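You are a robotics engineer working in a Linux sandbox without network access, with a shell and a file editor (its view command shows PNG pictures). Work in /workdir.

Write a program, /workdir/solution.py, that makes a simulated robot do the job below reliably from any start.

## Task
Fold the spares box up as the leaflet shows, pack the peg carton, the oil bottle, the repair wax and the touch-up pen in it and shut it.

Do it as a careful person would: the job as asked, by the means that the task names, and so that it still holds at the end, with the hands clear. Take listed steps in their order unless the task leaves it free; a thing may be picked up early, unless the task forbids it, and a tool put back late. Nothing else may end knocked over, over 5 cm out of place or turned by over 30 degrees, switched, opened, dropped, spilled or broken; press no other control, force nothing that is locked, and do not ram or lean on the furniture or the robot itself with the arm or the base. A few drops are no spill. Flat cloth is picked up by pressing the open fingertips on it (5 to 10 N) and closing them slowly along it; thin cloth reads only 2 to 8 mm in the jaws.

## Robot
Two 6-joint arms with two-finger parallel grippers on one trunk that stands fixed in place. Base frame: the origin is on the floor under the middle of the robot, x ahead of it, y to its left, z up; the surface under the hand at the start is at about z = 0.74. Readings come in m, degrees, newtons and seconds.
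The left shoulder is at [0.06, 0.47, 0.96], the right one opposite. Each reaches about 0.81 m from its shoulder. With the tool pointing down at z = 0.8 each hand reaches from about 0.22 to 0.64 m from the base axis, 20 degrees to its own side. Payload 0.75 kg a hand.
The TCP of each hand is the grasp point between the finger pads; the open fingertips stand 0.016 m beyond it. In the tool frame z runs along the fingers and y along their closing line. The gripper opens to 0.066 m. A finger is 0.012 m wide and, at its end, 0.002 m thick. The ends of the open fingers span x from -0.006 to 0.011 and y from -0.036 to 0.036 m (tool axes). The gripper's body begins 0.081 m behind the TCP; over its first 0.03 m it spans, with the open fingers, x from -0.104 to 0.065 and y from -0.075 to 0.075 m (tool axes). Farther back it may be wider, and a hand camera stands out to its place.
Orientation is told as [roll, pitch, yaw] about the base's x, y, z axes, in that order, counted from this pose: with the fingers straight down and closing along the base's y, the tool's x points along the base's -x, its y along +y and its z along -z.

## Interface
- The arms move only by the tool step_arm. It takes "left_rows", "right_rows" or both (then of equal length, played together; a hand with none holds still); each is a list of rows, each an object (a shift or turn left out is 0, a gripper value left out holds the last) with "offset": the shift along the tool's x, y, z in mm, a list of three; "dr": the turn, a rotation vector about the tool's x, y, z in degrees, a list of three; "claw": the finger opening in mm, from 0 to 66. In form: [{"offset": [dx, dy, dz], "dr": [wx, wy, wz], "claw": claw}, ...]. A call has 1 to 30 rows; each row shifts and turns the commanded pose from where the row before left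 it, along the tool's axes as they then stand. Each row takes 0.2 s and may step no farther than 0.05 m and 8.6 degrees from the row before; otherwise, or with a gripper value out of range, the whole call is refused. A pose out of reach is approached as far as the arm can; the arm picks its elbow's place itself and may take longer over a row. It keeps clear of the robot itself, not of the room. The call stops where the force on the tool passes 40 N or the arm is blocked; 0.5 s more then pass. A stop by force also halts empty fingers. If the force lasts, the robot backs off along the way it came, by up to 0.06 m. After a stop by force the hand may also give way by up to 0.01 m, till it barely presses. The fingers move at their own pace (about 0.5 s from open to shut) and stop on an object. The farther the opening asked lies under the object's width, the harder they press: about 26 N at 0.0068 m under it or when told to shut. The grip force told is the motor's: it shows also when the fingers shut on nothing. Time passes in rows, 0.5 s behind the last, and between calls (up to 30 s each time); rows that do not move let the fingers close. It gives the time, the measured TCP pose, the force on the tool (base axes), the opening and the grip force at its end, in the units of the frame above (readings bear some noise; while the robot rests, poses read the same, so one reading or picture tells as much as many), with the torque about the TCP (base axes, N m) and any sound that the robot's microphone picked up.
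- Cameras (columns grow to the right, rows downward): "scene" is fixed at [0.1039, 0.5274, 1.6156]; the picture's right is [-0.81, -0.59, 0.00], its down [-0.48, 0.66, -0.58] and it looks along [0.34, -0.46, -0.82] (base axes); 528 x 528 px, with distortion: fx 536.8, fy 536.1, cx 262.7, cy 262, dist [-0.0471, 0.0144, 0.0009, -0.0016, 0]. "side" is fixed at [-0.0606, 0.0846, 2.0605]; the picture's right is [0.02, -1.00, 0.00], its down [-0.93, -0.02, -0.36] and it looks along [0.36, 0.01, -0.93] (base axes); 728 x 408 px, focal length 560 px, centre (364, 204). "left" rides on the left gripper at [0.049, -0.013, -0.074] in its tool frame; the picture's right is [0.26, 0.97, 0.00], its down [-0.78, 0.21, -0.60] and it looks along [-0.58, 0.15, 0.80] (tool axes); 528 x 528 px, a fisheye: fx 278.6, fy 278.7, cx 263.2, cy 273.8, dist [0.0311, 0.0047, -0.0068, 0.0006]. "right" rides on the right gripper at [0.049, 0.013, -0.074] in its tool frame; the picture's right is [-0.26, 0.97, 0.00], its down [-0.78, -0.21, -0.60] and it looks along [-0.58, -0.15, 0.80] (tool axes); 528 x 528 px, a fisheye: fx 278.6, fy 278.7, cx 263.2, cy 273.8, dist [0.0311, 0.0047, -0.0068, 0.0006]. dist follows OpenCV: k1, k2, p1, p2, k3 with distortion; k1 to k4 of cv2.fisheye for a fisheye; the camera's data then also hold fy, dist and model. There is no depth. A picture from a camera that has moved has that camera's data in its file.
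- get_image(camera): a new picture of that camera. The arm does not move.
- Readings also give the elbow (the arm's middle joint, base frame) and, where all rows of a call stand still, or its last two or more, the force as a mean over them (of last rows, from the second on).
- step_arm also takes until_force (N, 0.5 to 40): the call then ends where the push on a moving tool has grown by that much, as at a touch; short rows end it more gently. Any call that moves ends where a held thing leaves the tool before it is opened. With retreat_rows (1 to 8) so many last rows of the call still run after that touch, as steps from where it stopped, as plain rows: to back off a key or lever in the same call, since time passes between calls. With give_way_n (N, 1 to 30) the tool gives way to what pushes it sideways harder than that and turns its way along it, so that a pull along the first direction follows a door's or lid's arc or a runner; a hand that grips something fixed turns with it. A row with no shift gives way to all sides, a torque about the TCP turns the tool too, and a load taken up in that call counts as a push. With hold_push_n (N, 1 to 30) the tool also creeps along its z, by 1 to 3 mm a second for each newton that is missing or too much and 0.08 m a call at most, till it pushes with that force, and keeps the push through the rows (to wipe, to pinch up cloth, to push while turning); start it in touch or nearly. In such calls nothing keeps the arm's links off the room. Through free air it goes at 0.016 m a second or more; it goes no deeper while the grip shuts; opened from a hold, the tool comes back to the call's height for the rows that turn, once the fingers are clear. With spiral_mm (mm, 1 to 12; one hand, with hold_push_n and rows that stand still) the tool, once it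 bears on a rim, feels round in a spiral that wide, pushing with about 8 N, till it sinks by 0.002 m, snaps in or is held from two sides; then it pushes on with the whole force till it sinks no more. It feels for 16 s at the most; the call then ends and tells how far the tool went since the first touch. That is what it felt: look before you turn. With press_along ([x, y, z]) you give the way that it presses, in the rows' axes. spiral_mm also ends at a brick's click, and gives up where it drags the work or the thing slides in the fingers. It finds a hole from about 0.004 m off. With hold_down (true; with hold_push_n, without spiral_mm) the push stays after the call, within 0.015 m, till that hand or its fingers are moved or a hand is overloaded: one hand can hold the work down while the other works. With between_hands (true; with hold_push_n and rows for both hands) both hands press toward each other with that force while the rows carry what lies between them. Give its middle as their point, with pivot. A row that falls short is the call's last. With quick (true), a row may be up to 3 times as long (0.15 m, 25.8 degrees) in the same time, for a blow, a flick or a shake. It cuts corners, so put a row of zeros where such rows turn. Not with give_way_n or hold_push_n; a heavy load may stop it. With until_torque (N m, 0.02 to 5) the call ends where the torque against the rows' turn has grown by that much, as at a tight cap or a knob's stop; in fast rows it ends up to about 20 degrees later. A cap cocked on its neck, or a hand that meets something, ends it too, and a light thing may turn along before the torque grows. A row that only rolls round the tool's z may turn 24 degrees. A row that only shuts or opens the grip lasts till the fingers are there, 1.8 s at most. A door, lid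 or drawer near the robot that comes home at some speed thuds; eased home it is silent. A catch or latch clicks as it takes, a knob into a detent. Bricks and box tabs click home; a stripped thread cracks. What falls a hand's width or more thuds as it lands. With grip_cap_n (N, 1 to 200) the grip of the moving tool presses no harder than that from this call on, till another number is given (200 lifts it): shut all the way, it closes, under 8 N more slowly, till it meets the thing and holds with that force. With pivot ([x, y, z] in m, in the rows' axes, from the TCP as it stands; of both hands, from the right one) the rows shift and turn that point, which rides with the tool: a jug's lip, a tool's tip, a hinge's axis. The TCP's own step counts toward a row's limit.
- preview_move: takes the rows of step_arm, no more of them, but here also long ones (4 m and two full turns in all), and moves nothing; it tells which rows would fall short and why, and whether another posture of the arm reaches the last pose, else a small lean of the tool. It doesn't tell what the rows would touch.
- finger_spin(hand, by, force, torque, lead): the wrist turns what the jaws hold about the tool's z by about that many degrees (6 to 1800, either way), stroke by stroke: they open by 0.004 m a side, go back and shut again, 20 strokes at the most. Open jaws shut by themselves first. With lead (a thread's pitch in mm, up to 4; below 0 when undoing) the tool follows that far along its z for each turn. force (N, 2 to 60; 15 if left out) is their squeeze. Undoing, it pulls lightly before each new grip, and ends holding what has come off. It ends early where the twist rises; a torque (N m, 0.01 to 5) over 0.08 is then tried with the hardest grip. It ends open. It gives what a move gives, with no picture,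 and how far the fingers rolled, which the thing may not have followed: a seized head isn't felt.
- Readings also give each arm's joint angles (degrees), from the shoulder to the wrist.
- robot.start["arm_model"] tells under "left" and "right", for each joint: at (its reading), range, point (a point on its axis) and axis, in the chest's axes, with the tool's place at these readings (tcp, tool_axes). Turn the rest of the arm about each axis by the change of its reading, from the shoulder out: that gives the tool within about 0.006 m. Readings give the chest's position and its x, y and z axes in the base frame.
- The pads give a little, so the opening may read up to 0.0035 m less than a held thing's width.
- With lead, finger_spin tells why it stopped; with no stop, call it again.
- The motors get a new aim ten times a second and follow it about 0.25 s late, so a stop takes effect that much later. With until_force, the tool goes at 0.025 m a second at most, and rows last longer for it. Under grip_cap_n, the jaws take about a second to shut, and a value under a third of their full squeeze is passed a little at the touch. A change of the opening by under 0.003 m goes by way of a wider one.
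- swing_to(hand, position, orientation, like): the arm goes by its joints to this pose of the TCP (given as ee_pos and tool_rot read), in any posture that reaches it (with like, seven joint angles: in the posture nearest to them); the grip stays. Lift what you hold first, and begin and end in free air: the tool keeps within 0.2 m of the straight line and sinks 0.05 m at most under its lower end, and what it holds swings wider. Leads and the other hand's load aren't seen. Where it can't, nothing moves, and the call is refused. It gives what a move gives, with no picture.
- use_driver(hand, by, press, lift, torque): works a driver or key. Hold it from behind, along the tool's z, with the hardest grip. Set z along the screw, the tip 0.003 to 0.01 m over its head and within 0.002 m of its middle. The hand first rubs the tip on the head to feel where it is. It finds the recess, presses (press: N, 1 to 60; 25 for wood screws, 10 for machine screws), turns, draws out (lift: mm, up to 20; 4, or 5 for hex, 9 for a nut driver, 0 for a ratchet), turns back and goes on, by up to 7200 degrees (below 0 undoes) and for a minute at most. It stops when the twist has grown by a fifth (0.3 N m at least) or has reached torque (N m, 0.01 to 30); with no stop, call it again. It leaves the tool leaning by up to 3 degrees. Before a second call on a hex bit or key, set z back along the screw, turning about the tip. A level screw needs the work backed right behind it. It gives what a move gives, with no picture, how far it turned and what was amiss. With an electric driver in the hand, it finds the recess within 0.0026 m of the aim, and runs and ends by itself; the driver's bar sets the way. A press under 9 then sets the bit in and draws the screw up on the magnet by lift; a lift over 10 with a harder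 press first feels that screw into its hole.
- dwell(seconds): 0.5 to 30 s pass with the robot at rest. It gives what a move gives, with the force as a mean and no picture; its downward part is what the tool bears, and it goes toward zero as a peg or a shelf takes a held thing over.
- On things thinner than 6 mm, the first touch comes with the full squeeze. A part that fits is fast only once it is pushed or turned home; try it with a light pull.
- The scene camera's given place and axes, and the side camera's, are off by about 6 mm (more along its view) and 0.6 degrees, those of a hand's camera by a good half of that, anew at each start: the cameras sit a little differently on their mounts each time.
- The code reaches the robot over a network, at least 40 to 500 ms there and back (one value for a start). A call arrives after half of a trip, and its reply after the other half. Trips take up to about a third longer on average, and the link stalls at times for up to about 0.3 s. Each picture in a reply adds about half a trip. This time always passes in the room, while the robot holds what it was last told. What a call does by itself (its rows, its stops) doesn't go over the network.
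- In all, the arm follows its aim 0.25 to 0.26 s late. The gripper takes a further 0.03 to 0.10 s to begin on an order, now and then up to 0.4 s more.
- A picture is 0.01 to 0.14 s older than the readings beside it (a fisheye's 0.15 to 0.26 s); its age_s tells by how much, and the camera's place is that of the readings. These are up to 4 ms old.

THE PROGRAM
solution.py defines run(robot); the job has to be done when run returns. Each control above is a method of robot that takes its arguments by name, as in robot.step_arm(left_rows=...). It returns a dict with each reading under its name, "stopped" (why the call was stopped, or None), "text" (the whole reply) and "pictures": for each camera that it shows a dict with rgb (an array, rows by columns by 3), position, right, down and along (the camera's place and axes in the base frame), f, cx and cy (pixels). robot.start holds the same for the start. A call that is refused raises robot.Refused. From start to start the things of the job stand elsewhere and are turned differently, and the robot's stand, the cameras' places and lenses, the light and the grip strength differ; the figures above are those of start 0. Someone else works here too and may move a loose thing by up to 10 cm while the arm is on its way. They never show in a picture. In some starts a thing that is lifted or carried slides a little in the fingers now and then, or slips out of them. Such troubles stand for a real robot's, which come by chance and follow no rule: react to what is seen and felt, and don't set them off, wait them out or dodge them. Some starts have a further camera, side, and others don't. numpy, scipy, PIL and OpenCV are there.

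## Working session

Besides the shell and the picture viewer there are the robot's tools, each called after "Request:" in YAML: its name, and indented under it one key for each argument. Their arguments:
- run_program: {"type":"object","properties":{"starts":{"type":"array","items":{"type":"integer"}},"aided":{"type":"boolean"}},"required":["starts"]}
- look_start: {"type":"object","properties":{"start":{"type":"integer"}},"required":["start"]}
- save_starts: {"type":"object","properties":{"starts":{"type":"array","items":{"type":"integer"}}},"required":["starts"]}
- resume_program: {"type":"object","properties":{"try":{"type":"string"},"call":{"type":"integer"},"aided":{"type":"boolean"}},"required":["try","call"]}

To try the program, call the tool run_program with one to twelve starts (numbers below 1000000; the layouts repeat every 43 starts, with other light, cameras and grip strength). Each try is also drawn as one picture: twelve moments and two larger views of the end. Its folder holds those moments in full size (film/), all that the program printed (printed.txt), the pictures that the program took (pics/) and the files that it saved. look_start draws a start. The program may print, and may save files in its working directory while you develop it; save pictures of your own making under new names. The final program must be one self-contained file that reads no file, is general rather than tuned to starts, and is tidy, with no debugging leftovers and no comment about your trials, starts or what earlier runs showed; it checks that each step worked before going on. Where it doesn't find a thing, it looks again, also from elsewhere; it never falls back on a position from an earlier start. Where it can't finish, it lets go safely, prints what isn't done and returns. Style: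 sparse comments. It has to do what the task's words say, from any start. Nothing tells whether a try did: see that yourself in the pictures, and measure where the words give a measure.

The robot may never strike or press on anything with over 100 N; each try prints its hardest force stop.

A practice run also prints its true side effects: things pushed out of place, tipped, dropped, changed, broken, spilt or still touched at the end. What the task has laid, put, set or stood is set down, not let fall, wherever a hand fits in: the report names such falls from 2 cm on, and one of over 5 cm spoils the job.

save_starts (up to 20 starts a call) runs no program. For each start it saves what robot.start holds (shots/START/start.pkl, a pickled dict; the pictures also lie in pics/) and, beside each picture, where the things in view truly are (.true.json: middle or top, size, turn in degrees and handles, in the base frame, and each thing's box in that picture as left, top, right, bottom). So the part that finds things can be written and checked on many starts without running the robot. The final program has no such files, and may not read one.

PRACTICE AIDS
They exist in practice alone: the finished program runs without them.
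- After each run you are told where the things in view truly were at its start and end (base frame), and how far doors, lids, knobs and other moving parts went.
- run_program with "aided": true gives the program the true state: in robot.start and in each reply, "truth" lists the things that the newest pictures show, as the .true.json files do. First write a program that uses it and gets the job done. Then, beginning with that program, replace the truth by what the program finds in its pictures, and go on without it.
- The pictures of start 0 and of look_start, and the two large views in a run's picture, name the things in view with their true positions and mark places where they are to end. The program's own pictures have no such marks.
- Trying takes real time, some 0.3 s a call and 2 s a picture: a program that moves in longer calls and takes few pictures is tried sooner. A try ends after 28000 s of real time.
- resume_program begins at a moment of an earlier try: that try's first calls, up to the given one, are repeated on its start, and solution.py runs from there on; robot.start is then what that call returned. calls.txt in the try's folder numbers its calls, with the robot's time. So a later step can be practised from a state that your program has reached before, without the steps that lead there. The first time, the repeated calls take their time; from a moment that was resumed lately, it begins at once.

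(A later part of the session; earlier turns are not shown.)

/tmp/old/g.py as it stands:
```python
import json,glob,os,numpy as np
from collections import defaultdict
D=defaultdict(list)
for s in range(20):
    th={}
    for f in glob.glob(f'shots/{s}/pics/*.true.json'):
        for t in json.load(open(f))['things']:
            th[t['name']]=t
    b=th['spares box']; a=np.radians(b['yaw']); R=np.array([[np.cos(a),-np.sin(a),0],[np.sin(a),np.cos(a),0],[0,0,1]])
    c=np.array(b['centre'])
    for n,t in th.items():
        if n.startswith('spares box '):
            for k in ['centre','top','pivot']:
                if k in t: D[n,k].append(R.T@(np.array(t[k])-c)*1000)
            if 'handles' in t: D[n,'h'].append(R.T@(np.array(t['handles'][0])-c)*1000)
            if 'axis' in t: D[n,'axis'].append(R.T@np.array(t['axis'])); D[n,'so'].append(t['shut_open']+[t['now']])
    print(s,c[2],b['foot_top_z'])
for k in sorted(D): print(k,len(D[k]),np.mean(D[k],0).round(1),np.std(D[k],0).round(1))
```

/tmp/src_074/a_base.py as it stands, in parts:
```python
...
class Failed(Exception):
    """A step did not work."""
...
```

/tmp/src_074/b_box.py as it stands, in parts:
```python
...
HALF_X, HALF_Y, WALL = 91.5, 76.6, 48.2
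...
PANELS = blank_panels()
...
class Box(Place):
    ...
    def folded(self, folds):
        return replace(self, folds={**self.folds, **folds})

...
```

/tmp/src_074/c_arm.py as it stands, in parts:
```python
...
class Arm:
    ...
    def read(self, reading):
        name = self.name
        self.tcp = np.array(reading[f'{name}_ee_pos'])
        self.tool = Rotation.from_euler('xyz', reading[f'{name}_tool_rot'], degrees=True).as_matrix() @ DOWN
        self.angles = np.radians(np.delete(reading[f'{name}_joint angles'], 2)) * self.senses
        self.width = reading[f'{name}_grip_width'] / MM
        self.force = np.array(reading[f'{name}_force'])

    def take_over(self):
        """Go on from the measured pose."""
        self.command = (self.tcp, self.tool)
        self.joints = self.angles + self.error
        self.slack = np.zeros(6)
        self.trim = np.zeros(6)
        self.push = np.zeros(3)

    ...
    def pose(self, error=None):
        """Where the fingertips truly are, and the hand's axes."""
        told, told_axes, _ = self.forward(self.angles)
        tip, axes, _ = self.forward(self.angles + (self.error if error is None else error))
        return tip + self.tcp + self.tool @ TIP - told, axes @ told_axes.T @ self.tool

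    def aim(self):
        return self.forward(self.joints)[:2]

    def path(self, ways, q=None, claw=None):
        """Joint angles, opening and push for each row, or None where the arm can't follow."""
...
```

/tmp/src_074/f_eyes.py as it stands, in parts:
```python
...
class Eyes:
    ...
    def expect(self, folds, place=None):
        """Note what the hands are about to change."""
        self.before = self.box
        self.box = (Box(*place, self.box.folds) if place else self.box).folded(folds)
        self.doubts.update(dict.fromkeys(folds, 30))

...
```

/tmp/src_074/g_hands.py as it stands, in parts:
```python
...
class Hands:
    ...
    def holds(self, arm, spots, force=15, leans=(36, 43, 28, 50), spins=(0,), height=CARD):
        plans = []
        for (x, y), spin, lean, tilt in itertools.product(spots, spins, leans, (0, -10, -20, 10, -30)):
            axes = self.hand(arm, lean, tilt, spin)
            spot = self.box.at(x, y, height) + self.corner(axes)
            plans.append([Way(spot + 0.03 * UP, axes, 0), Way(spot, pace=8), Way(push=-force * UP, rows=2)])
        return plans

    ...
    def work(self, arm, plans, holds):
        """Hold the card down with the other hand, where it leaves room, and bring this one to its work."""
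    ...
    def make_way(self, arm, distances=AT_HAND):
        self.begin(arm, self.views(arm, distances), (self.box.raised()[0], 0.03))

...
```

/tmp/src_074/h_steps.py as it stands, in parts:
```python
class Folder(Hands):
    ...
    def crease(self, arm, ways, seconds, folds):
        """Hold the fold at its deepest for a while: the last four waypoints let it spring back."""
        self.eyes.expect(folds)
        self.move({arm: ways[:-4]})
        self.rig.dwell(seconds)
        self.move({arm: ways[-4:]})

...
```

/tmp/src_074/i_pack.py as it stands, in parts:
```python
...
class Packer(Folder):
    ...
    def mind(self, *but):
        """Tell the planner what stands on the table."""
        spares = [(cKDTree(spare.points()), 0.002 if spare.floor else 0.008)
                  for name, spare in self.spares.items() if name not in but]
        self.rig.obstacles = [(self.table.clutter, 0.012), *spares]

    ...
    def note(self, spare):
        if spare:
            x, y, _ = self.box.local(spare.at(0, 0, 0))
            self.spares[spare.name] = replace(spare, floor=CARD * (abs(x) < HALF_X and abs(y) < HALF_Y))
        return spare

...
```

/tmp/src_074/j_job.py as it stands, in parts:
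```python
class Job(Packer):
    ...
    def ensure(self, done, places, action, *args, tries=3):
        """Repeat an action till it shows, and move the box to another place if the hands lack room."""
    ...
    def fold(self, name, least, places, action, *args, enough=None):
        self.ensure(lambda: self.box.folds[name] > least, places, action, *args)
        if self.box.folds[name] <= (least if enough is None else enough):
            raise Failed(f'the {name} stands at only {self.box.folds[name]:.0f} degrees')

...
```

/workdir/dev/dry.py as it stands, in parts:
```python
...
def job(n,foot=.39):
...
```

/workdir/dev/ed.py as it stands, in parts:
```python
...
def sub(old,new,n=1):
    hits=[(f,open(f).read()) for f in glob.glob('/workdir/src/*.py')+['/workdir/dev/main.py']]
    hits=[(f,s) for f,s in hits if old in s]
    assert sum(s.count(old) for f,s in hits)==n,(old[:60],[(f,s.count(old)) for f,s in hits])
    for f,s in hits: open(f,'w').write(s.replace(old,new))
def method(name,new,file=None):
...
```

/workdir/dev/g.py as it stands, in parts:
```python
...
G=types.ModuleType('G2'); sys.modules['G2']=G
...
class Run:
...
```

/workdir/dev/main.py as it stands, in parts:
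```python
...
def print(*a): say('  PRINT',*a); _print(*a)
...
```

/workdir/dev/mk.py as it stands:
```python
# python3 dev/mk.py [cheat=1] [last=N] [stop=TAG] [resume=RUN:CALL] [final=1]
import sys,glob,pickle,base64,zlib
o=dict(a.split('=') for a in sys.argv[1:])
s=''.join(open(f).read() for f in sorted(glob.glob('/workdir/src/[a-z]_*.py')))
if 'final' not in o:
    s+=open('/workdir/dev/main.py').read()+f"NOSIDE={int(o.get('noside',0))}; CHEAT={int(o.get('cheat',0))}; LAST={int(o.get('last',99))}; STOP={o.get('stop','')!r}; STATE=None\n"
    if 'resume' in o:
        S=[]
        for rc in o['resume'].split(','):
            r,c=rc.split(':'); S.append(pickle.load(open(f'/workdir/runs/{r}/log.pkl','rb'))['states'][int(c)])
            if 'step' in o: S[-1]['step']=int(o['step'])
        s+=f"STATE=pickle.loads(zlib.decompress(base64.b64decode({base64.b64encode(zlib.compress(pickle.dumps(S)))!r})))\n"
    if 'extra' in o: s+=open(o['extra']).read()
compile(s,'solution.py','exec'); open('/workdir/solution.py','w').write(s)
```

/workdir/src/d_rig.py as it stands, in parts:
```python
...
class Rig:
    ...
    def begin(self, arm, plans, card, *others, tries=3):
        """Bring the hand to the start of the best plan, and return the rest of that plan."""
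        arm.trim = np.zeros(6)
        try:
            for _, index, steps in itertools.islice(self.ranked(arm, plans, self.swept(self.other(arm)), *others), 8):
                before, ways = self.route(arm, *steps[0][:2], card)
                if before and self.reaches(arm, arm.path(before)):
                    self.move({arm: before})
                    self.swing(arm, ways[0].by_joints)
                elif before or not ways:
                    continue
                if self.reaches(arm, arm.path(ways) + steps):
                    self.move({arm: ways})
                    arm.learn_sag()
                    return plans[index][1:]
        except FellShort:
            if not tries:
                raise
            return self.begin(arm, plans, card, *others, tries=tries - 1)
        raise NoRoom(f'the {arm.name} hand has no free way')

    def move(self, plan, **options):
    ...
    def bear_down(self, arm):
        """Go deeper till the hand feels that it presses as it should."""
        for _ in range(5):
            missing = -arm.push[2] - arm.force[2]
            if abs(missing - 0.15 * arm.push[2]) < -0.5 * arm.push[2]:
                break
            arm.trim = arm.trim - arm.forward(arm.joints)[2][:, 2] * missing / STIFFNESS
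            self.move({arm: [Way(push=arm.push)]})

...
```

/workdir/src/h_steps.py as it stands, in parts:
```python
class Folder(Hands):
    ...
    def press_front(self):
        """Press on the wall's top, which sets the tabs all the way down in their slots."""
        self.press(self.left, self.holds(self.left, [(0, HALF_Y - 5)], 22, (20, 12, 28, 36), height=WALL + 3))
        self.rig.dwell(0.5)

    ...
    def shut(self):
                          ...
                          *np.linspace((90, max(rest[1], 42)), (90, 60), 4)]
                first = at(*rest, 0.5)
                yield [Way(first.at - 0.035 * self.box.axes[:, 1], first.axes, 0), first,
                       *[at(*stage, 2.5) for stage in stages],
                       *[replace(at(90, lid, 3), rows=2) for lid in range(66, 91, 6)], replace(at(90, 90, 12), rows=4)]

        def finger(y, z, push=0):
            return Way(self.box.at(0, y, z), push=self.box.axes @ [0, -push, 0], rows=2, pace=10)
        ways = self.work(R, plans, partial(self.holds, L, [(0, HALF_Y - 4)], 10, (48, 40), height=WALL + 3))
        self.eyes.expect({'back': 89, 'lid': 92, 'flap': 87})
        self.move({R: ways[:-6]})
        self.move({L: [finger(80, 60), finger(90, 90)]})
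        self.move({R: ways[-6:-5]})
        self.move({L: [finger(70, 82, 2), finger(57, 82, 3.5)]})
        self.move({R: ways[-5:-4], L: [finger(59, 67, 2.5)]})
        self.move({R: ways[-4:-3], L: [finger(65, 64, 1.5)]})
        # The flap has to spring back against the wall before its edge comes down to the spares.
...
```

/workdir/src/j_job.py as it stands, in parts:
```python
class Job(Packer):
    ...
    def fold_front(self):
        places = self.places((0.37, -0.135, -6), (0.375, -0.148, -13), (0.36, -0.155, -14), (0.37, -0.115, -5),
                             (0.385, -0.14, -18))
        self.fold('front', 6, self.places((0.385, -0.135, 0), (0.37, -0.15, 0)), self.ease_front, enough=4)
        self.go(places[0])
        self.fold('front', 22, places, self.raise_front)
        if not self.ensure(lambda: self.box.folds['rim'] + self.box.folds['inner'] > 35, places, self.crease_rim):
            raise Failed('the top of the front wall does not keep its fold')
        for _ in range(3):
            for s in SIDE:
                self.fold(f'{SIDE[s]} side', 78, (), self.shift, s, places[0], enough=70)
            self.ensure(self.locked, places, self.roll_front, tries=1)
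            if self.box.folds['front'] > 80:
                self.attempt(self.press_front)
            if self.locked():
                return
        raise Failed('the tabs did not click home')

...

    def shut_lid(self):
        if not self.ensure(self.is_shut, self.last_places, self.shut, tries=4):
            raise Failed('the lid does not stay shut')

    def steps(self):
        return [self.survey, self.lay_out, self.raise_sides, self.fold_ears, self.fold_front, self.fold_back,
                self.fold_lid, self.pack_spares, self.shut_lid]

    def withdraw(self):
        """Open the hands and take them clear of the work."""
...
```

```bash
cd /workdir && for d in runs/05[5-9]_start* runs/06[0-6]_start* runs/07[0-5]_start*; do [ -f $d/trace.txt ] && awk -v d=${d#runs/} '/^press_front/{f=1;c=0;s=""} f&&/^#/{ if($4 ~ /,8[2-4]$/ || $4 ~ /,5[2-4]$/){s=s" ["$3" "$4" "$6"]"; c++} if(c>=2){print d,s; f=0}}' $d/trace.txt; done | sed 's/|R[^]]*//g'
```

```text
055_start1  [L-1,68,80 aim0,66,83 F3,-3,0] [L-1,69,51 aim0,66,53 F-1,0,24]
055_start10  [L-4,65,81 aim-1,65,83 F-2,3,0] [L-3,66,52 aim-1,65,53 F0,0,24]
055_start2  [L-4,66,80 aim-2,66,83 F-1,-1,0] [L-4,65,52 aim-2,66,53 F-1,-1,20]
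055_start3  [L0,68,80 aim0,67,83 F-2,2,-1] [L-1,67,51 aim0,67,53 F0,-1,24]
055_start5  [L3,67,80 aim3,65,83 F-2,3,0] [L3,69,50 aim3,65,53 F-2,-1,21]
055_start6  [L1,71,70 aim0,66,83 F0,-1,0] [L3,69,49 aim0,66,53 F1,-2,27]
055_start7  [L0,66,79 aim1,66,83 F-2,3,-1] [L1,67,51 aim1,66,53 F0,-2,24]
055_start9  [L-1,64,83 aim0,65,83 F-2,2,0] [L-1,66,52 aim0,65,53 F-2,1,20]
057_start11  [L-3,65,83 aim-1,66,83 F-3,3,0] [L-2,67,52 aim-1,66,53 F-1,1,23]
057_start13  [L-2,66,80 aim0,66,83 F-1,1,0] [L0,65,53 aim0,65,53 F0,-1,22]
057_start14  [L-4,64,85 aim-1,66,83 F-2,4,-1] [L0,65,51 aim1,65,53 F-2,1,20]
057_start15  [L0,66,82 aim1,65,83 F0,0,-1] [L1,66,53 aim1,65,53 F-2,1,21]
057_start16  [L-2,65,85 aim0,66,83 F1,-1,0] [L-1,67,51 aim0,66,53 F-1,2,22]
057_start18  [L0,64,78 aim1,65,83 F-2,2,-1] [L1,64,53 aim1,65,53 F3,-5,23]
057_start19  [L1,66,83 aim-1,67,83 F-3,4,-1] [L-2,67,51 aim-2,67,53 F-2,1,26]
059_start17  [L-2,66,77 aim1,66,83 F-1,2,0] [L-2,67,52 aim1,67,53 F0,0,28]
059_start43  [L-6,67,76 aim-1,67,83 F-2,3,-1] [L-3,66,53 aim-1,67,53 F-1,-1,26]
059_start44  [L-3,65,82 aim1,65,83 F-3,4,0] [L-1,64,51 aim1,65,53 F-2,1,22]
059_start45  [L0,64,85 aim-1,65,83 F0,0,0] [L-2,65,52 aim-1,65,53 F-1,1,20]
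059_start47  [L-4,64,81 aim-1,66,83 F-2,4,-1] [L-13,32,4 aim3,19,53 F0,0,2]
059_start51  [L-3,65,90 aim-1,67,83 F-4,6,-1] [L-2,66,52 aim-1,67,53 F2,-2,23]
059_start53  [L-1,68,78 aim0,65,83 F-2,2,0] [L1,65,53 aim0,65,53 F1,-1,25]
059_start55  [L-3,66,81 aim-1,65,83 F2,-2,0] [L-2,69,51 aim-1,65,53 F0,0,22]
060_start46  [L-4,64,82 aim-1,66,83 F0,2,0] [L-4,65,51 aim-1,66,53 F0,-2,25]
060_start48  [L0,66,77 aim2,65,83 F0,-1,1] [L0,66,50 aim2,65,53 F2,-4,24]
060_start49  [L-3,64,82 aim0,66,83 F-2,3,0] [L-2,65,51 aim0,66,53 F-1,-1,22]
060_start50  [L-2,64,82 aim0,65,83 F-3,4,0] [L-1,65,52 aim0,65,53 F1,-4,21]
060_start52  [L-2,64,78 aim-1,66,83 F0,0,0] [L-2,66,53 aim-1,66,53 F-1,1,22]
060_start54  [L-1,66,80 aim0,66,83 F-2,3,0] [L-1,66,52 aim0,66,53 F1,-2,25]
060_start56  [L-2,67,81 aim0,66,83 F-2,4,1] [L1,68,52 aim0,66,53 F-2,2,26]
060_start62  [L-5,64,83 aim-1,66,83 F1,-1,-1] [L-4,64,52 aim-1,66,53 F-2,2,23]
063_start30  [L-3,66,78 aim0,65,83 F-1,2,-1] [L-9,39,9 aim3,22,53 F1,-2,-1]
070_start100  [L-1,67,76 aim0,67,83 F-1,3,0] [L1,67,52 aim0,67,53 F1,-3,25]
070_start40  [L-2,61,78 aim0,64,83 F2,-3,0] [L-1,63,52 aim0,65,53 F0,-3,25]
070_start41  [L-4,67,76 aim-1,66,83 F-1,0,0] [L-1,66,53 aim-1,66,53 F1,-3,25]
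070_start98  [L-3,66,78 aim1,66,83 F0,-1,-1] [L-1,64,50 aim1,66,53 F3,-6,20]
073_start100  [L2,65,90 aim0,67,83 F1,0,0] [L1,68,52 aim0,67,53 F1,-2,19]
075_start104  [L-2,64,83 aim1,66,83 F0,0,-1] [L0,65,53 aim1,65,53 F1,-2,23]
```

```bash
cd /workdir/dev && cat ed.py && cat g.py | head -60 && cat dry.py | head -60; cat /tmp/x100.py
```

```text
import glob
def sub(old,new,n=1):
    hits=[(f,open(f).read()) for f in glob.glob('/workdir/src/*.py')+['/workdir/dev/main.py']]
    hits=[(f,s) for f,s in hits if old in s]
    assert sum(s.count(old) for f,s in hits)==n,(old[:60],[(f,s.count(old)) for f,s in hits])
    for f,s in hits: open(f,'w').write(s.replace(old,new))
def method(name,new,file=None):
    import re
    hits=[]
    for f in glob.glob(f'/workdir/src/{file or ""}*.py'):
        s=open(f).read()
        for m in re.finditer(r'^( *)def '+name+r'\(.*\n(?:(?:\1 .*)?\n)*',s,re.M): hits.append((f,s,m))
    assert len(hits)==1,(name,[h[0] for h in hits])
    f,s,m=hits[0]; tail=m.group(0)[len(m.group(0).rstrip('\n')):]
    open(f,'w').write(s[:m.start()]+(new.strip('\n')+tail if new else '')+s[m.end():])
import sys,types,glob,os,pickle,time
sys.path.insert(0,'/workdir/dev')
import numpy as np,cv2,u
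from PIL import Image
np.set_printoptions(precision=1,suppress=True,linewidth=200)
G=types.ModuleType('G2'); sys.modules['G2']=G
for f in sorted(glob.glob('/workdir/src/[a-z]_*.py')): exec(compile(open(f).read(),f,'exec'),G.__dict__)
class FakeRig:
    def __init__(s,start):
        s.robot=types.SimpleNamespace(start=start); s.left,s.right=s.arms=(G.Arm('left',start),G.Arm('right',start))
def tbox(b): return G.Box(*b['centre'][:2],b['yaw']%360-180,dict.fromkeys(G.NAMES,0.))
def diff(a,b): return np.array([(a.x-b.x)*1e3,(a.y-b.y)*1e3,a.yaw-b.yaw])
def draw(p,box,reach=2):
    im=np.clip(p.raw*1.,0,255).astype(np.uint8).copy(); e=G.Outline(p,G.Card(box),reach); m,w=e.best()
    for px,o,w_,c in zip(e.pixels,e.outer,w,e.covered): cv2.circle(im,tuple(int(v) for v in px.round()),1,(128,128,128) if c else (255,0,0) if w_<.3 else (0,255,255) if o else (255,255,0),-1)
    return im
def sheet(ims,cols,size,out='/workdir/v/a.png'):
    ims=[cv2.resize(i,(size,size),interpolation=cv2.INTER_AREA) for i in ims]; ims+=[0*ims[0]]*(-len(ims)%cols)
    Image.fromarray(np.vstack([np.hstack(ims[i:i+cols]) for i in range(0,len(ims),cols)])).save(out)
def survey(s,run='046'):
    f=f'/tmp/survey{s}.pkl'
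    d=f'/workdir/runs/{run}_start{s}'; log=pickle.load(open(d+'/log.pkl','rb')); files=[x for x in sorted(glob.glob(d+'/pics/*.png')) if '/000_' not in x]
    st=u.load(s); E=G.Eyes(FakeRig(st)); Q=[]
    for (name,ang),fn in zip(log,files):
        a=E.arms.get(name)
        if a: a.angles=ang
        Q.append(G.Picture(name,u.loadpic(fn),a))
    if os.path.exists(f):
        E.errors,sl,b=pickle.load(open(f,'rb')); E.box=G.Box(*b,dict.fromkeys(G.NAMES,0.))
        for p,x in zip(Q,sl): p.slip=x; E.settle(p)
        return E,Q
    P=[G.Picture(c,st['pictures'][c],None) for c in ['scene','side']]
    b=G.locate(P,G.card_layers(P),E.box,240,60); S=dict(x=30,y=30,yaw=9); b=E.fit(P,b,S,(15,8,4,3),True)
    for p in Q:
        E.settle(p); h=p.name; old=dict(E.errors)
        if sum(q.name==h for q in P)<2 and p.arm: E.fit([p],b,{},(30,25,20,14,9,6,4),True); E.errors={**old,h:E.errors[h]}
        P.append(p); b=E.fit(P,b,S,(10,6,3),True)
    E.box=b=E.fit(P,b,S,(2,1,1),True)
    print(s,diff(b,tbox(u.truth(s)['spares box'])),[int(100*np.divide(*E.match([p],b,reach=1))) for p in P if E.match([p],b)[1]>0])
    for a in E.arms.values(): print('  ',a.name,np.degrees(E.errors[a.name][6:])*[-a.side,1,1,-a.side,1,-a.side],E.errors[a.name][:3]*1e3)
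    pickle.dump((E.errors,[p.slip for p in Q],(b.x,b.y,b.yaw)),open(f,'wb'))
    return E,Q
class Run:
    def __init__(s,name):
        s.d=glob.glob(f'/workdir/runs/{name}')[0]; s.log=L=pickle.load(open(s.d+'/log.pkl','rb')); s.states=L['states']; s.looks=L['looks']
        s.files=sorted(glob.glob(s.d+'/pics/*.png'),key=lambda f:int(os.path.basename(f).split('_')[0]))[-len(L['pics']):]
        s.errors=next(iter(s.states.values()))['errors'] if s.states else s.looks[0]['errors']; s.off=next(iter(s.states.values()))['off'] if s.states else 0
        s.tones=next(iter(s.states.values())).get('tones') if s.states else None
        if s.tones is None: s.tones={k:[] for k in('left','right','scene','side')}
    def pic(s,i,settle=True):
        name,ang,n,things=s.log['pics'][i]; a=G.Arm(name,s.log['start']) if ang is not None else None
        if a: a.angles=ang
        assert name in s.files[i]
        d=u.loadpic(s.files[i]); p=G.Picture(name,d,a,s.tones[name]); p.raw=d['rgb']; p.n=n; p.things=things
        if settle: p.position,p.axes=p.pose(s.errors[name])
        return p
    def job(s,call):
        import dry
        S=s.states[call]; j=G.Job(dry.Rb(s.log['start'])); j.rig.t=0; j.eyes.errors=S['errors']; j.eyes.box=j.eyes.before=G.Box(*S['box']); j.eyes.doubts=dict(S['doubts']); j.spares={k:G.Spare(*v) for k,v in S['spares'].items()}
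        j.table=G.Table.__new__(G.Table); j.table.__dict__=S['table']; j.rig.heard=S['heard']; j.mind()
# kinematic dry run on true layouts: python3 dev/dry.py START... ; V=1 verbose
from g import *
import json
from scipy.spatial import cKDTree
class Rb:
    def __init__(s,st): s.start=st
    def preview_move(s,**k): return {'text':''}
rng=np.random.default_rng(0)
def mv(self,plan,**k):
    n=0
    for a,w in plan.items():
        st=a.path(w)
        if st is None: raise G.Failed('UNREACH')
        a.rows(st); a.angles=a.joints; tip,a.tool,_=a.forward(a.joints); a.tcp=tip-a.tool@G.TIP; a.width=8.5 if a.claw==0 else a.claw; n=max(n,len(st))
    self.t+=n*.2+1.2
G.Rig.swing=lambda s,a,q:mv(s,{a:[G.Way(by_joints=q)]}); G.Rig.move=mv; G.Rig.dwell=lambda s,t:0; G.Eyes.look=G.Eyes.glance=lambda *a:0
G.Packer.search=lambda *a:0; G.Packer.sighted=lambda s,sp,p=0:s.note(sp); G.Rig.bear_down=lambda *a:0
def job(n,foot=.39):
    T=[x for f in glob.glob(f'/workdir/shots/{n}/pics/*.true.json') for x in json.load(open(f))['things']]
    o=np.min([x['centre'] for x in T if x['name']=='screw-in leg'],0); e=o[0]-.075; ly=o[1]; t=u.truth(n)
    j=G.Job(Rb(u.load(n))); j.rig.t=0; j.eyes.box=tbox(t['spares box']); j.rig.heard=''
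    j.spares={k:G.Spare(*t[k]['centre'][:2],t[k]['yaw'],k) for k in G.SIZES}
    X,Y=G.CELLS[...,0],G.CELLS[...,1]
    white=((X>e+foot)&(Y>ly-.73)&(Y<ly-.3))|((X>e+.425)&(Y>ly-.27)&(Y<ly+.15))
    occ=white|((X>e+.04)&(X<e+.2)&(Y>ly-.032)&(Y<ly+.125))|((X>e+.228)&(X<e+.335)&(Y>ly+.012)&(Y<ly+.12))|((X>e+.07)&(X<e+.32)&(Y>ly+.155))
    P=types.SimpleNamespace(arm=1,green=3.*(~occ&(X>e)&(Y>ly-.76)),white=3.*white,shows=lambda l,c:l)
    j.table=G.Table([P],[j.box]); j.mind()
    G.Eyes.picture=lambda *a:0
    for a in j.rig.arms[::-1]: list(j.tour(a))
    return j
def run(n,first=1,last=99):
    j=job(n); at=G.Job.attempt; out=[]; G.print=lambda *a:0
    def attempt(action,*a):
        t=time.time(); r=at(j,action,*a); nm=action.__name__
        if nm=='roll_front' and not r: j.rig.heard='click click'
        if r or nm in('set_aside',) or os.environ.get('V'): out.append(nm+''.join(' '+(str(x) if not isinstance(x,tuple) else '%.3f,%.3f,%d'%x) for x in a if not isinstance(x,cKDTree))+('!'+str(r)[4:22] if r else '')+(f'[{time.time()-t:.0f}s]' if time.time()-t>8 else ''))
        return r
    j.attempt=attempt
    try:
        for st in j.steps()[first:last]: st()
        res='OK'
    except G.Failed as f: res='FAILED '+str(f)
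    print(n,f'e{j.table.near:.3f}',res,int(j.rig.t),'; '.join(out),flush=True); return j
if __name__=='__main__':
    for n in sys.argv[1:]: run(int(n))
_steps2=Job.steps
def steps(self):
    out=_steps2(self)
    def fresh():
        for a in self.rig.arms: a.read(self.rig.robot.r.start); a.take_over()
        self.rig.robot.note(self.rig.robot.r.start)
        self.left.claw=23; self.right.claw=0
        b=Place(*(np.array(D.box)+D.off)); say('at stop',*[I_(b.local(a.pose()[0]))+f' w{a.width:.1f} F{I_(a.force)}' for a in self.rig.arms],{SH(k):round(v) for k,v in D.folds.items()})
        self.eyes.expect(dict.fromkeys(FRONT[:3], 85)); self.inspect()
    return [fresh]+out
Job.steps=steps
```

```bash
cd /workdir/dev && export OMP_NUM_THREADS=1 OPENBLAS_NUM_THREADS=1 && python3 - <<'E'
from ed import sub, method
sub('''        for _ in range(5):
            missing = -arm.push[2] - arm.force[2]
''','''        for _ in range(5):
            if arm.pose()[0][2] < arm.aim()[0][2] - 0.01:
                raise Failed(f'the {arm.name} hand has slid off')
            missing = -arm.push[2] - arm.force[2]
''')
sub('[(0, HALF_Y - 5)], 22','[(0, HALF_Y - 3.5)], 22')
sub('''            if self.box.folds['front'] > 80:
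                self.attempt(self.press_front)
''','''            for _ in range(2):
                if self.box.folds['front'] <= 80 or not self.attempt(self.press_front):
                    break
''')
sub('''        return plans

    @staticmethod
    def gripping(''','''        return plans

    def rim_holds(self):
        return self.holds(self.left, [(0, HALF_Y - 5.5)], 10, (48, 40), height=WALL + 3)

    @staticmethod
    def gripping(''')
sub('''self.work(R, plans, partial(self.holds, L, [(0, HALF_Y - 4)], 10, (48, 40), height=WALL + 3))''','''self.work(R, plans, self.rim_holds)''')
method('bend','''
    def bend(self, name, holds=None):
        """Grip a wing or the flap and turn it about its crease."""
        s = PANELS[name][2][0]
        approaches = list(itertools.product((24, 17, 11), (s,)) if s else itertools.product((0, -15, 15), (1, -1)))

        def plans():
            rest, back, lid = (self.box.folds[panel] for panel in (name, 'back', 'lid'))
            for top, approach in itertools.product((140, 128, 116), approaches):
                def at(angle, *more):
                    dip = {} if s else {'back': np.interp(angle, (55, top), (back, 17)),
                                        'lid': np.interp(angle, (rest, 100), (lid, 0))}
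                    box = self.box.folded({name: angle, **dip})
                    return self.gripping(box, name, 22 if s else 11, -235, *approach, *more)
                yield [at(rest, 44, 0.04), at(rest, 44), replace(at(rest), rows=5),
                       *[at(angle) for angle in np.linspace(rest, top, 16)],
                       at(100), at(75), replace(at(75, 24), rows=3), at(75, 24, 0.04)]
        self.crease(self.right, self.work(self.right, plans, holds or self.wall_holds), 4, {name: 78})

    def renew_flap(self):
        """Fold the flap anew if it has missed the box and was flattened. That bends the lid back open, too."""
        self.bend('flap', self.rim_holds)
        self.eyes.expect({'back': 35, 'lid': self.box.folds['lid'] * 0.4})
''')
method('shut_lid','''
    def shut_lid(self):
        for _ in range(5):
            if self.box.folds['back'] + self.box.folds['lid'] < 130:
                self.fold('flap', 45, self.last_places, self.renew_flap)
            if self.ensure(self.is_shut, self.last_places, self.shut, tries=1):
                return
        raise Failed('the lid does not stay shut')
''')
E
cat > /tmp/t1.py <<'E'
import sys; sys.path.insert(0,'/workdir/dev')
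from g import *
import dry
r=Run('075_start104'); print(sorted(r.states)[-3:])
for place in ((.392,-.081,16),(.39,-.065,20),(.366,-.03,20)):
  j=r.job(671); j.eyes.box=G.Box(*place,{**j.box.folds,'back':50,'lid':50,'flap':0}); j.spares={}; j.mind()
  for a in j.rig.arms:
      try: j.make_way(a)
      except G.Failed as f: print(f)
  at=G.Job.attempt
  def attempt(action,*a):
      x=at(j,action,*a); print(place,action.__name__,a,x); return x
  j.attempt=attempt
  try: j.shut_lid()
  except G.Failed as f: print('FAILED',f)
E
python3 /tmp/t1.py
```

```text
[648, 671, 696]
(0.392, -0.081, 16) renew_flap () None
(0.392, -0.081, 16) shut () None
(0.39, -0.065, 20) renew_flap () None
(0.39, -0.065, 20) shut () None
(0.366, -0.03, 20) renew_flap () None
(0.366, -0.03, 20) shut () None
```

```bash
cd /workdir && cat > /tmp/x104.py <<'E'
_steps2=Job.steps
def steps(self):
    out=_steps2(self)
    def fresh():
        for a in self.rig.arms: a.read(self.rig.robot.r.start); a.take_over(); a.claw=66
        self.rig.robot.note(self.rig.robot.r.start)
        self.attempt(lambda: self.eyes.expect({'back': 89, 'lid': 92, 'flap': 87}))
    return [fresh]+out
Job.steps=steps
E
python3 dev/mk.py resume=075_start104:671 step=8 extra=/tmp/x104.py
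```

```text
(no output)
```

Request:
resume_program:
  try: "074_start104"
  call: 699
  aided: true

```text
start 104: the program ran to its end; ended at 2052 s after 589 calls; force stops 0; side effects: none; picture: runs/076_start104/film.png
truly, at the start (base frame, m): spares box middle [0.313, -0.157, 0.741], turned 166.0 degrees; peg carton middle [0.36, 0.116, 0.753], turned -160.0 degrees; spares box inside top [0.312, -0.159, 0.743], turned 166.0 degrees; oil bottle middle [0.447, 0.19, 0.753], turned 175.0 degrees; repair wax middle [0.271, 0.135, 0.751], turned -76.0 degrees; touch-up pen middle [0.505, 0.08, 0.748], turned 84.0 degrees; screw-in leg middle [0.35, 0.312, 0.789], turned -90.0 degrees; spares box front wall middle [0.337, -0.059, 0.741], turned to -0.0 degrees (shut 90.0, open 0.0); screw-in leg middle [0.35, 0.225, 0.789], turned -90.0 degrees; spares box wall top middle [0.343, -0.032, 0.741], turned to -0.0 degrees (shut 90.0, open 0.0); spares box inner wall middle [0.35, -0.006, 0.741], turned to -0.0 degrees (shut 90.0, open 0.0); orange locking pin middle [0.44, 0.265, 0.759], turned -90.0 degrees; orange locking pin middle [0.44, 0.315, 0.759], turned -90.0 degrees; orange locking pin middle [0.49, 0.265, 0.759], turned -90.0 degrees; orange locking pin middle [0.49, 0.315, 0.759], turned -90.0 degrees; spares box left front ear middle [0.449, -0.085, 0.741], turned to -0.0 degrees (shut 90.0, open 0.0)
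truly, at the end (base frame, m): spares box middle [0.337, 0.089, 0.741], turned -157.0 degrees; peg carton middle [0.337, 0.109, 0.756], turned -65.0 degrees; spares box inside top [0.338, 0.087, 0.743], turned -157.0 degrees; oil bottle middle [0.288, 0.078, 0.756], turned -65.0 degrees; repair wax middle [0.357, 0.052, 0.754], turned 89.0 degrees; touch-up pen middle [0.39, 0.112, 0.751], turned 112.0 degrees; spares box lid flap middle [0.406, -0.074, 0.897], turned to 70.4 degrees (shut 90.0, open 0.0); spares box lid middle [0.398, -0.055, 0.819], turned to 44.0 degrees (shut 90.0, open 0.0); spares box right lid wing middle [0.312, -0.075, 0.831], turned to 91.2 degrees (shut 90.0, open 0.0); spares box left lid wing middle [0.472, -0.009, 0.831], turned to 92.0 degrees (shut 90.0, open 0.0); screw-in leg middle [0.26, 0.225, 0.789], turned -90.0 degrees; screw-in leg middle [0.26, 0.312, 0.789], turned -90.0 degrees; screw-in leg middle [0.35, 0.225, 0.789], turned -90.0 degrees; spares box wall top middle [0.309, 0.157, 0.79], turned to 83.1 degrees (shut 90.0, open 0.0); screw-in leg middle [0.35, 0.312, 0.789], turned -90.0 degrees; spares box front wall middle [0.308, 0.16, 0.766], turned to 89.4 degrees (shut 90.0, open 0.0)
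truly, parts that move: spares box front wall turns from 90 (shut) to 0 (open) degrees: -0 at the start, -0.1 to 90.5 on the way, 89.4 at the end; spares box wall top turns from 90 (shut) to 0 (open) degrees: -0 at the start, -0.1 to 96.4 on the way, 83.1 at the end; spares box inner wall turns from 90 (shut) to 0 (open) degrees: -0 at the start, -0 to 109.1 on the way, 96 at the end; spares box left front ear turns from 90 (shut) to 0 (open) degrees: -0 at the start, -19 to 135.8 on the way, 89.6 at the end; spares box back wall turns from 90 (shut) to 0 (open) degrees: -0 at the start, -1.3 to 91.1 on the way, 34.8 at the end; spares box left back ear turns from 90 (shut) to 0 (open) degrees: 0 at the start, -18.9 to 168.8 on the way, 98.5 at the end; spares box left side turns from 90 (shut) to 0 (open) degrees: 0 at the start, 0 to 142.9 on the way, 90.3 at the end; spares box lid turns from 90 (shut) to 0 (open) degrees: -0 at the start, -4.3 to 87.4 on the way, 44 at the end
g: the right hand has no free way
shut: the hands have no room side by side
bring: the right hand has no free way
bring: the right hand has no free way
shut: the hands have no room side by side
shut: the hands have no room side by side
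bring: the right hand has no free way
bring: the right hand has no free way
shut: the hands have no room side by side
bring: the right hand has no free way
bring: the right hand has no free way
shut: the hands have no room side by side
bring: the right hand has no free way
bring: the right hand has no free way
shut: the hands have no room side by side
bring: the right hand has no free way
bring: the right hand has no free way
shut: the hands have no room side by side
bring: the right hand has no free way
bring: the right hand has no free way
shut: the hands have no room side by side
bring: the right hand has no free way
bring: the right hand has no free way
shut: the hands have no room side by side
shut: the hands have no room side by side
bring: the right hand has no free way
bring: the right hand has no free way
shut: the hands have no room side by side
bring: the right hand has no free way
bring: the right hand has no free way
shut: the hands have no room side by side
bring: the right hand has no free way
bring: the right hand has no free way
shut: the hands have no room side by side
bring: the right hand has no free way
bring: the right hand has no free way
shut: the hands have no room side by side
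bring: the right hand has no free way
bring: the right hand has no free way
shut: the hands have no room side by side
bring: the right hand has no free way
bring: the right hand has no free way
shut: the hands have no room side by side
shut: the hands have no room side by side
bring: the right hand has no free way
bring: the right hand has no free way
shut: the hands have no room side by side
bring: the right hand has no free way
bring: the right hand has no free way
shut: the hands have no room side by side
bring: the right hand has no free way
bring: the right hand has no free way
shut: the hands have no room side by side
bring: the right hand has no free way
bring: the right hand has no free way
shut: the hands have no room side by side
bring: the right hand has no free way
bring: the right hand has no free way
shut: the hands have no room side by side
bring: the right hand has no free way
bring: the right hand has no free way
shut: the hands have no room side by side
Stopped: the lid does not stay shut. Not done: shut lid
```

```bash
cd /workdir; head -40 runs/076_start104/dev.txt | cut -c1-160; head -75 runs/076_start104/trace.txt | cut -c1-170
```

```text
<lambda>
    #678 t1418 p3 B385,-41,18 d-0.6,-1.6,-0.0 a0.72 rim90/80 inner90/99 back52/51 lid49/50 flap36/37 nbe94/88?
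== shut_lid cpu10
renew_flap
    #699 t1475 p7 B385,-42,18 d-0.7,-0.9,-0.3 a0.79 back20/51? lid34/37 flap118/72 fbe93/92? nw95/92
shut
    #724 t1522 p11 B339,92,23 d-1.1,-2.6,-0.2 a0.51 rim90/83 inner90/96 back30/35? lid34/51? flap69/70 fbe99/98? fw97/92? nbe98/101 nw98/91?
      peg8,22/8,18,16,2 oil-51,3/-49,9,16,2 rep2,-48/4,-42,14,-24 tou54,-1/58,0,11,-1
shut
  PRINT shut: the hands have no room side by side
    #731 t1545 p14 B339,93,23 d-1.2,-2.1,-0.3 a0.70 back23/35? lid38/44 flap76/70 fbe101/98? fw94/92? nbe101/101?
      peg8,22/8,18,16,2 oil-51,3/-49,9,16,2 rep2,-48/4,-42,14,-24 tou54,-1/58,0,11,-1
bring 390,-80,18
  PRINT bring: the right hand has no free way
    #738 t1551 p17 B339,93,23 d-1.2,-2.0,-0.4 a0.73 lid41/44 flap72/70 fbe97/98?
bring 390,-80,18
  PRINT bring: the right hand has no free way
    #745 t1558 p20 B339,93,23 d-1.3,-2.0,-0.3 a0.72 back20/35? nw95/91?
shut
  PRINT shut: the hands have no room side by side
    #752 t1565 p23 B339,93,23 d-0.8,-2.2,-0.3 a0.72
      peg8,22/8,18,16,2 oil-51,3/-49,9,16,2 rep2,-48/4,-42,14,-24 tou54,-1/58,0,11,-1
bring 380,-65,22
  PRINT bring: the right hand has no free way
    #759 t1571 p26 B339,93,23 d-1.2,-1.9,-0.3 a0.73
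bring 380,-65,22
  PRINT bring: the right hand has no free way
    #766 t1577 p29 B339,93,23 d-1.0,-1.9,-0.3 a0.72
shut
  PRINT shut: the hands have no room side by side
    #773 t1584 p32 B339,93,23 d-1.0,-1.8,-0.3 a0.73
      peg8,22/8,18,16,2 oil-51,3/-49,9,16,2 rep2,-48/4,-42,14,-24 tou54,-1/58,0,11,-1
bring 400,-70,12
  PRINT bring: the right hand has no free way
    #780 t1591 p35 B339,93,23 d-1.2,-2.0,-0.3 a0.72
bring 400,-70,12
  PRINT bring: the right hand has no free way
    #787 t1597 p38 B339,93,23 d-1.1,-2.1,-0.3 a0.73
shut
  PRINT shut: the hands have no room side by side
<lambda>
#673 t1416 L-15,106,130 aim-12,108,125 w66.0 F2,-1,0|R-17,-161,126 aim-17,-161,125 w66.0 F1,-1,0|B386,-39,18,0 front90 rim80 inner99 ffe90 back51 fbe97 fs91 lid50 fw93 ns
#675 t1418 L-15,106,130 aim-12,108,125 w66.0 F0,-2,0|R-19,-190,135 aim-23,-191,125 w66.0 F2,1,-1|B386,-39,18,0 
renew_flap
#680 t1430 L-15,105,131 aim-12,108,125 w66.0 F0,-2,-1|R-10,-148,131 aim-11,-151,125 w66.0 F0,0,0|B386,-39,18,0 
#682 t1434 L4,65,92 aim0,66,85 w0.0 F0,0,-1|R-9,-148,132 aim-11,-151,125 w66.0 F0,1,0|B386,-39,18,0 
#683 t1436 L2,66,56 aim0,66,55 w0.0 F1,0,7|R-9,-148,132 aim-11,-151,125 w66.0 F0,0,-1|B386,-39,18,0 
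#686 t1444 L2,66,56 aim0,66,55 w0.0 F2,-1,5|R-11,-40,243 aim-10,-45,235 w44.1 F0,0,0|B386,-39,18,0 fbe92
#687 t1445 L2,66,56 aim0,66,55 w0.0 F2,-1,6|R-11,-41,218 aim-10,-45,213 w44.1 F0,-1,0|B386,-39,18,0 
#688 t1453 L2,67,56 aim0,67,55 w0.0 F2,-2,4|R-3,-240,77 aim0,-246,71 w1.8 F-2,-1,2|B386,-40,18,0 lid24 flap123
#689 t1454 L2,67,56 aim0,67,55 w0.0 F2,-2,4|R-2,-244,64 aim0,-248,61 w1.8 F-2,0,0|B386,-40,18,0 flap131
#690 t1459 L2,68,56 aim0,67,55 w0.0 F1,-2,5|R-2,-244,65 aim0,-248,61 w1.8 F-1,1,0|B386,-40,18,0 
#691 t1464 L2,69,56 aim0,68,55 w0.0 F2,-2,4|R-11,-137,195 aim-10,-139,195 w23.7 F0,0,0|B386,-41,18,0 lid37 flap72
#692 t1466 L5,67,81 aim2,69,76 w0.0 F0,0,-1|R-11,-137,196 aim-10,-139,195 w23.7 F0,1,-1|B386,-41,18,0 
#694 t1472 L5,67,81 aim2,69,76 w0.0 F0,0,0|R-12,-149,219 aim-10,-149,215 w66.0 F-1,-1,-2|B386,-41,18,0 
#696 t1475 L-9,148,133 aim-9,151,125 w66.0 F1,-1,0|R-12,-149,220 aim-10,-149,215 w66.0 F-1,-1,-2|B386,-41,18,0 
shut
#701 t1482 L-9,149,132 aim-9,151,125 w66.0 F0,-1,-1|R-13,-149,218 aim-12,-151,215 w66.0 F1,1,0|B386,-41,18,0 
#703 t1486 L2,65,89 aim-1,67,85 w0.0 F1,-1,0|R-13,-149,218 aim-12,-151,215 w66.0 F1,0,0|B386,-41,18,0 
#704 t1488 L1,67,56 aim-1,67,55 w0.0 F2,-3,8|R-13,-149,218 aim-12,-151,215 w66.0 F0,0,0|B386,-41,18,0 
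#707 t1492 L1,67,56 aim-1,67,55 w0.0 F0,-1,7|R-4,-223,103 aim-2,-228,103 w0.0 F0,-1,0|B386,-41,18,0 
#708 t1497 L-5,-18,50 aim-5,-22,55 w0.0 F0,-1,2|R-9,-67,115 aim-12,-70,107 w0.0 F1,0,1|B360,44,26,0 rim83 inner96 back52 fbe102 lid67 nbe102
#709 t1500 L-2,1,92 aim-1,1,90 w0.0 F-1,1,-1|R-9,-67,114 aim-12,-70,107 w0.0 F1,0,1|B360,44,26,0 
#710 t1501 L-2,-10,92 aim-2,-10,90 w0.0 F0,0,0|R-10,-78,98 aim-12,-76,97 w0.0 F1,-1,1|B356,54,26,0 back50 lid68
#711 t1503 L-11,-46,85 aim-7,-43,82 w0.0 F-1,0,-1|R-10,-80,98 aim-12,-77,97 w0.0 F-1,-3,2|B356,55,26,0 fbe99
#712 t1505 L-11,-60,71 aim-8,-57,67 w0.0 F2,-2,0|R-11,-90,86 aim-12,-88,87 w0.0 F-2,-1,0|B352,70,24,0 back43 lid74 flap70
#713 t1506 L-9,-59,67 aim-7,-58,64 w0.0 F0,0,-1|R-9,-95,77 aim-11,-92,76 w0.0 F0,-1,0|B349,76,24,0 back41
#714 t1509 L-1,1,93 aim-1,2,90 w0.0 F1,0,-2|R-10,-95,77 aim-11,-92,76 w0.0 F-1,-2,0|B349,76,24,0 
#715 t1511 L-2,-8,93 aim-2,-7,90 w0.0 F1,0,-1|R-11,-103,65 aim-14,-99,65 w0.0 F0,-1,0|B346,85,25,0 back38 lid76
#716 t1513 L-2,-19,94 aim-2,-18,90 w0.0 F0,1,-1|R-13,-122,40 aim-12,-109,54 w0.0 F2,0,0|B342,95,24,0 back30 lid70
#717 t1516 L-2,-19,94 aim-2,-18,90 w0.0 F0,0,-1|R-10,-127,75 aim-13,-122,75 w0.0 F1,-1,0|B342,95,24,0 back35 lid50
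#719 t1519 L-10,5,130 aim-9,8,125 w65.4 F2,-2,-1|R-9,-127,75 aim-13,-122,75 w0.0 F1,0,-1|B342,95,24,0 
#721 t1522 L-9,5,129 aim-8,7,125 w65.4 F1,-2,0|R-33,-294,129 aim-36,-292,125 w66.0 F3,1,0|B340,95,23,0 
shut
#726 t1542 L-14,147,129 aim-12,148,125 w65.4 F-1,0,0|R-34,-293,129 aim-36,-292,125 w66.0 F0,-1,0|B340,95,23,0 lid44
#728 t1545 L-14,146,129 aim-12,148,125 w65.4 F-1,-1,0|R-12,-181,215 aim-13,-182,215 w66.0 F2,2,2|B340,95,23,0 
bring 390,-80,18
#733 t1549 L-14,146,129 aim-12,148,125 w65.4 F0,0,0|R-11,-152,216 aim-13,-151,215 w66.0 F0,-1,-1|B340,95,23,0 
#735 t1551 L-11,148,129 aim-11,149,125 w65.4 F-2,1,0|R-11,-152,216 aim-13,-151,215 w66.0 F-2,-2,-1|B340,95,23,0 
bring 390,-80,18
#740 t1556 L-11,148,129 aim-11,149,125 w65.4 F-1,0,-1|R-12,-153,212 aim-13,-151,215 w66.0 F1,1,0|B340,95,23,0 
#742 t1558 L-11,148,129 aim-11,149,125 w65.4 F0,0,1|R-12,-152,213 aim-13,-151,215 w66.0 F2,0,0|B340,95,23,0 
shut
#747 t1562 L-12,148,128 aim-11,149,125 w65.4 F0,2,0|R-12,-152,213 aim-13,-151,215 w66.0 F0,1,-2|B340,95,23,0 
#749 t1565 L-11,149,127 aim-11,149,125 w65.4 F0,0,0|R-12,-152,213 aim-13,-151,215 w66.0 F0,0,-1|B340,95,23,0 
bring 380,-65,22
#754 t1569 L-11,149,127 aim-11,149,125 w65.4 F-1,1,0|R-12,-152,214 aim-12,-152,215 w66.0 F0,-1,-1|B340,95,23,0 
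#756 t1571 L-11,149,126 aim-11,148,125 w65.4 F-1,1,0|R-12,-152,215 aim-12,-152,215 w66.0 F1,1,-1|B340,95,23,0 
bring 380,-65,22
#761 t1575 L-10,148,126 aim-11,148,125 w65.4 F-1,1,1|R-13,-151,215 aim-13,-151,215 w66.0 F2,1,0|B340,95,23,0 
#763 t1577 L-10,148,126 aim-11,149,125 w65.4 F-1,0,0|R-12,-151,216 aim-13,-151,215 w66.0 F2,2,0|B340,95,23,0 
shut
#768 t1582 L-10,148,126 aim-11,149,125 w65.4 F0,1,1|R-12,-151,216 aim-13,-151,215 w66.0 F1,1,0|B340,95,23,0 
#770 t1584 L-10,148,126 aim-11,149,125 w65.4 F-1,0,0|R-12,-151,216 aim-13,-151,215 w66.0 F2,0,0|B340,95,23,0 
bring 400,-70,12
#775 t1589 L-10,148,126 aim-11,149,125 w65.4 F-1,0,0|R-12,-151,216 aim-12,-151,215 w66.0 F1,1,0|B340,95,23,0 
#777 t1591 L-10,148,126 aim-11,149,125 w65.4 F0,0,0|R-13,-151,217 aim-12,-151,215 w66.0 F2,1,1|B340,95,23,0 
bring 400,-70,12
#782 t1595 L-10,148,126 aim-11,149,125 w65.4 F1,0,0|R-13,-151,216 aim-13,-151,215 w66.0 F-1,-2,0|B340,95,23,0 
#784 t1597 L-10,148,126 aim-11,149,125 w65.4 F0,1,1|R-13,-151,217 aim-13,-151,215 w66.0 F-1,-2,0|B340,95,23,0 
shut
#789 t1603 L-10,148,126 aim-11,149,125 w65.4 F0,0,1|R-13,-151,217 aim-13,-151,215 w66.0 F-1,0,-1|B340,95,23,0 
#791 t1605 L-11,149,126 aim-11,149,125 w65.4 F-1,1,-1|R-13,-151,218 aim-13,-151,215 w66.0 F-2,1,0|B340,95,23,0 
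bring 390,-80,9
#796 t1609 L-10,148,126 aim-11,149,125 w65.4 F-2,1,0|R-13,-151,218 aim-12,-151,215 w66.0 F1,1,0|B340,95,23,0 
#798 t1611 L-10,148,126 aim-11,149,125 w65.4 F0,0,-1|R-13,-151,218 aim-12,-151,215 w66.0 F0,1,0|B340,95,23,0 
bring 390,-80,9
#803 t1615 L-10,148,126 aim-11,149,125 w65.4 F1,0,0|R-13,-151,218 aim-12,-151,215 w66.0 F-1,-2,0|B340,95,23,0 
#805 t1617 L-10,148,126 aim-11,149,125 w65.4 F0,-1,1|R-12,-151,218 aim-12,-151,215 w66.0 F0,-1,0|B340,95,23,0 
shut
#810 t1622 L-10,149,126 aim-11,149,125 w65.4 F0,1,1|R-13,-151,218 aim-12,-151,215 w66.0 F-2,-2,-1|B340,95,23,0 
#812 t1624 L-10,149,126 aim-11,149,125 w65.4 F0,1,0|R-13,-151,218 aim-12,-151,215 w66.0 F-2,-1,0|B340,95,23,0 
bring 390,-80,27
#817 t1629 L-10,148,126 aim-11,149,125 w65.4 F0,0,0|R-13,-151,218 aim-12,-151,215 w66.0 F-1,-3,0|B340,95,23,0 
#819 t1631 L-10,148,126 aim-11,149,125 w65.4 F0,1,0|R-12,-151,218 aim-12,-151,215 w66.0 F-1,-1,0|B340,95,23,0 
```

```bash
cd /workdir && for r in 063_start30 064_start30; do echo $r; awk '/^shut/{f=1} f' runs/$r/trace.txt | grep -E "^shut|w0.0 F.*w0.0 F" | cut -c1-170 | head -34; done
```

```text
063_start30
shut
#706 t1554 L3,66,56 aim1,67,55 w0.0 F1,0,9|R0,-259,69 aim-1,-258,69 w0.0 F0,1,0|B396,-82,16,0 
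#707 t1559 L3,66,57 aim1,67,55 w0.0 F0,0,9|R-2,18,103 aim1,16,107 w0.0 F0,0,0|B396,-82,16,0 back91 lid61
#708 t1562 L1,86,92 aim1,87,90 w0.0 F-1,0,-1|R-2,17,103 aim1,15,107 w0.0 F0,-1,-1|B396,-81,16,0 
#709 t1564 L1,86,93 aim1,87,90 w0.0 F0,0,-1|R-2,22,91 aim1,20,97 w0.0 F1,0,0|B396,-81,16,0 lid67
#710 t1566 L-3,53,82 aim0,55,82 w0.0 F-2,4,-1|R-1,21,92 aim0,22,97 w0.0 F2,-2,1|B397,-82,16,0 back86 lid72 flap124
#711 t1568 L-3,54,68 aim-1,57,66 w0.0 F1,2,-2|R-2,24,82 aim-1,26,87 w0.0 F1,-1,3|B398,-82,16,0 lid77 flap129
#712 t1569 L-2,60,59 aim-1,63,58 w0.0 F0,0,-2|R0,29,73 aim-1,31,76 w0.0 F1,-2,2|B399,-84,16,0 lid83 flap120
#713 t1571 L-3,64,65 aim-1,71,58 w0.0 F1,-1,0|R-3,34,60 aim-2,36,65 w0.0 F1,0,0|B400,-86,16,0 lid88 flap91
#714 t1574 L0,124,95 aim-1,128,90 w0.0 F0,0,1|R-4,34,60 aim-2,36,65 w0.0 F0,1,-1|B400,-86,16,0 
#715 t1576 L0,124,95 aim-1,128,90 w0.0 F1,-1,0|R-3,35,48 aim-2,37,54 w0.0 F4,3,8|B400,-86,16,0 lid94 flap86
#716 t1579 L0,124,95 aim-1,128,90 w0.0 F0,-1,0|R-3,35,74 aim-3,35,75 w0.0 F0,-1,0|B400,-86,16,0 
064_start30awk: fatal: cannot open file `runs/064_start30/trace.txt' for reading: No such file or directory
```

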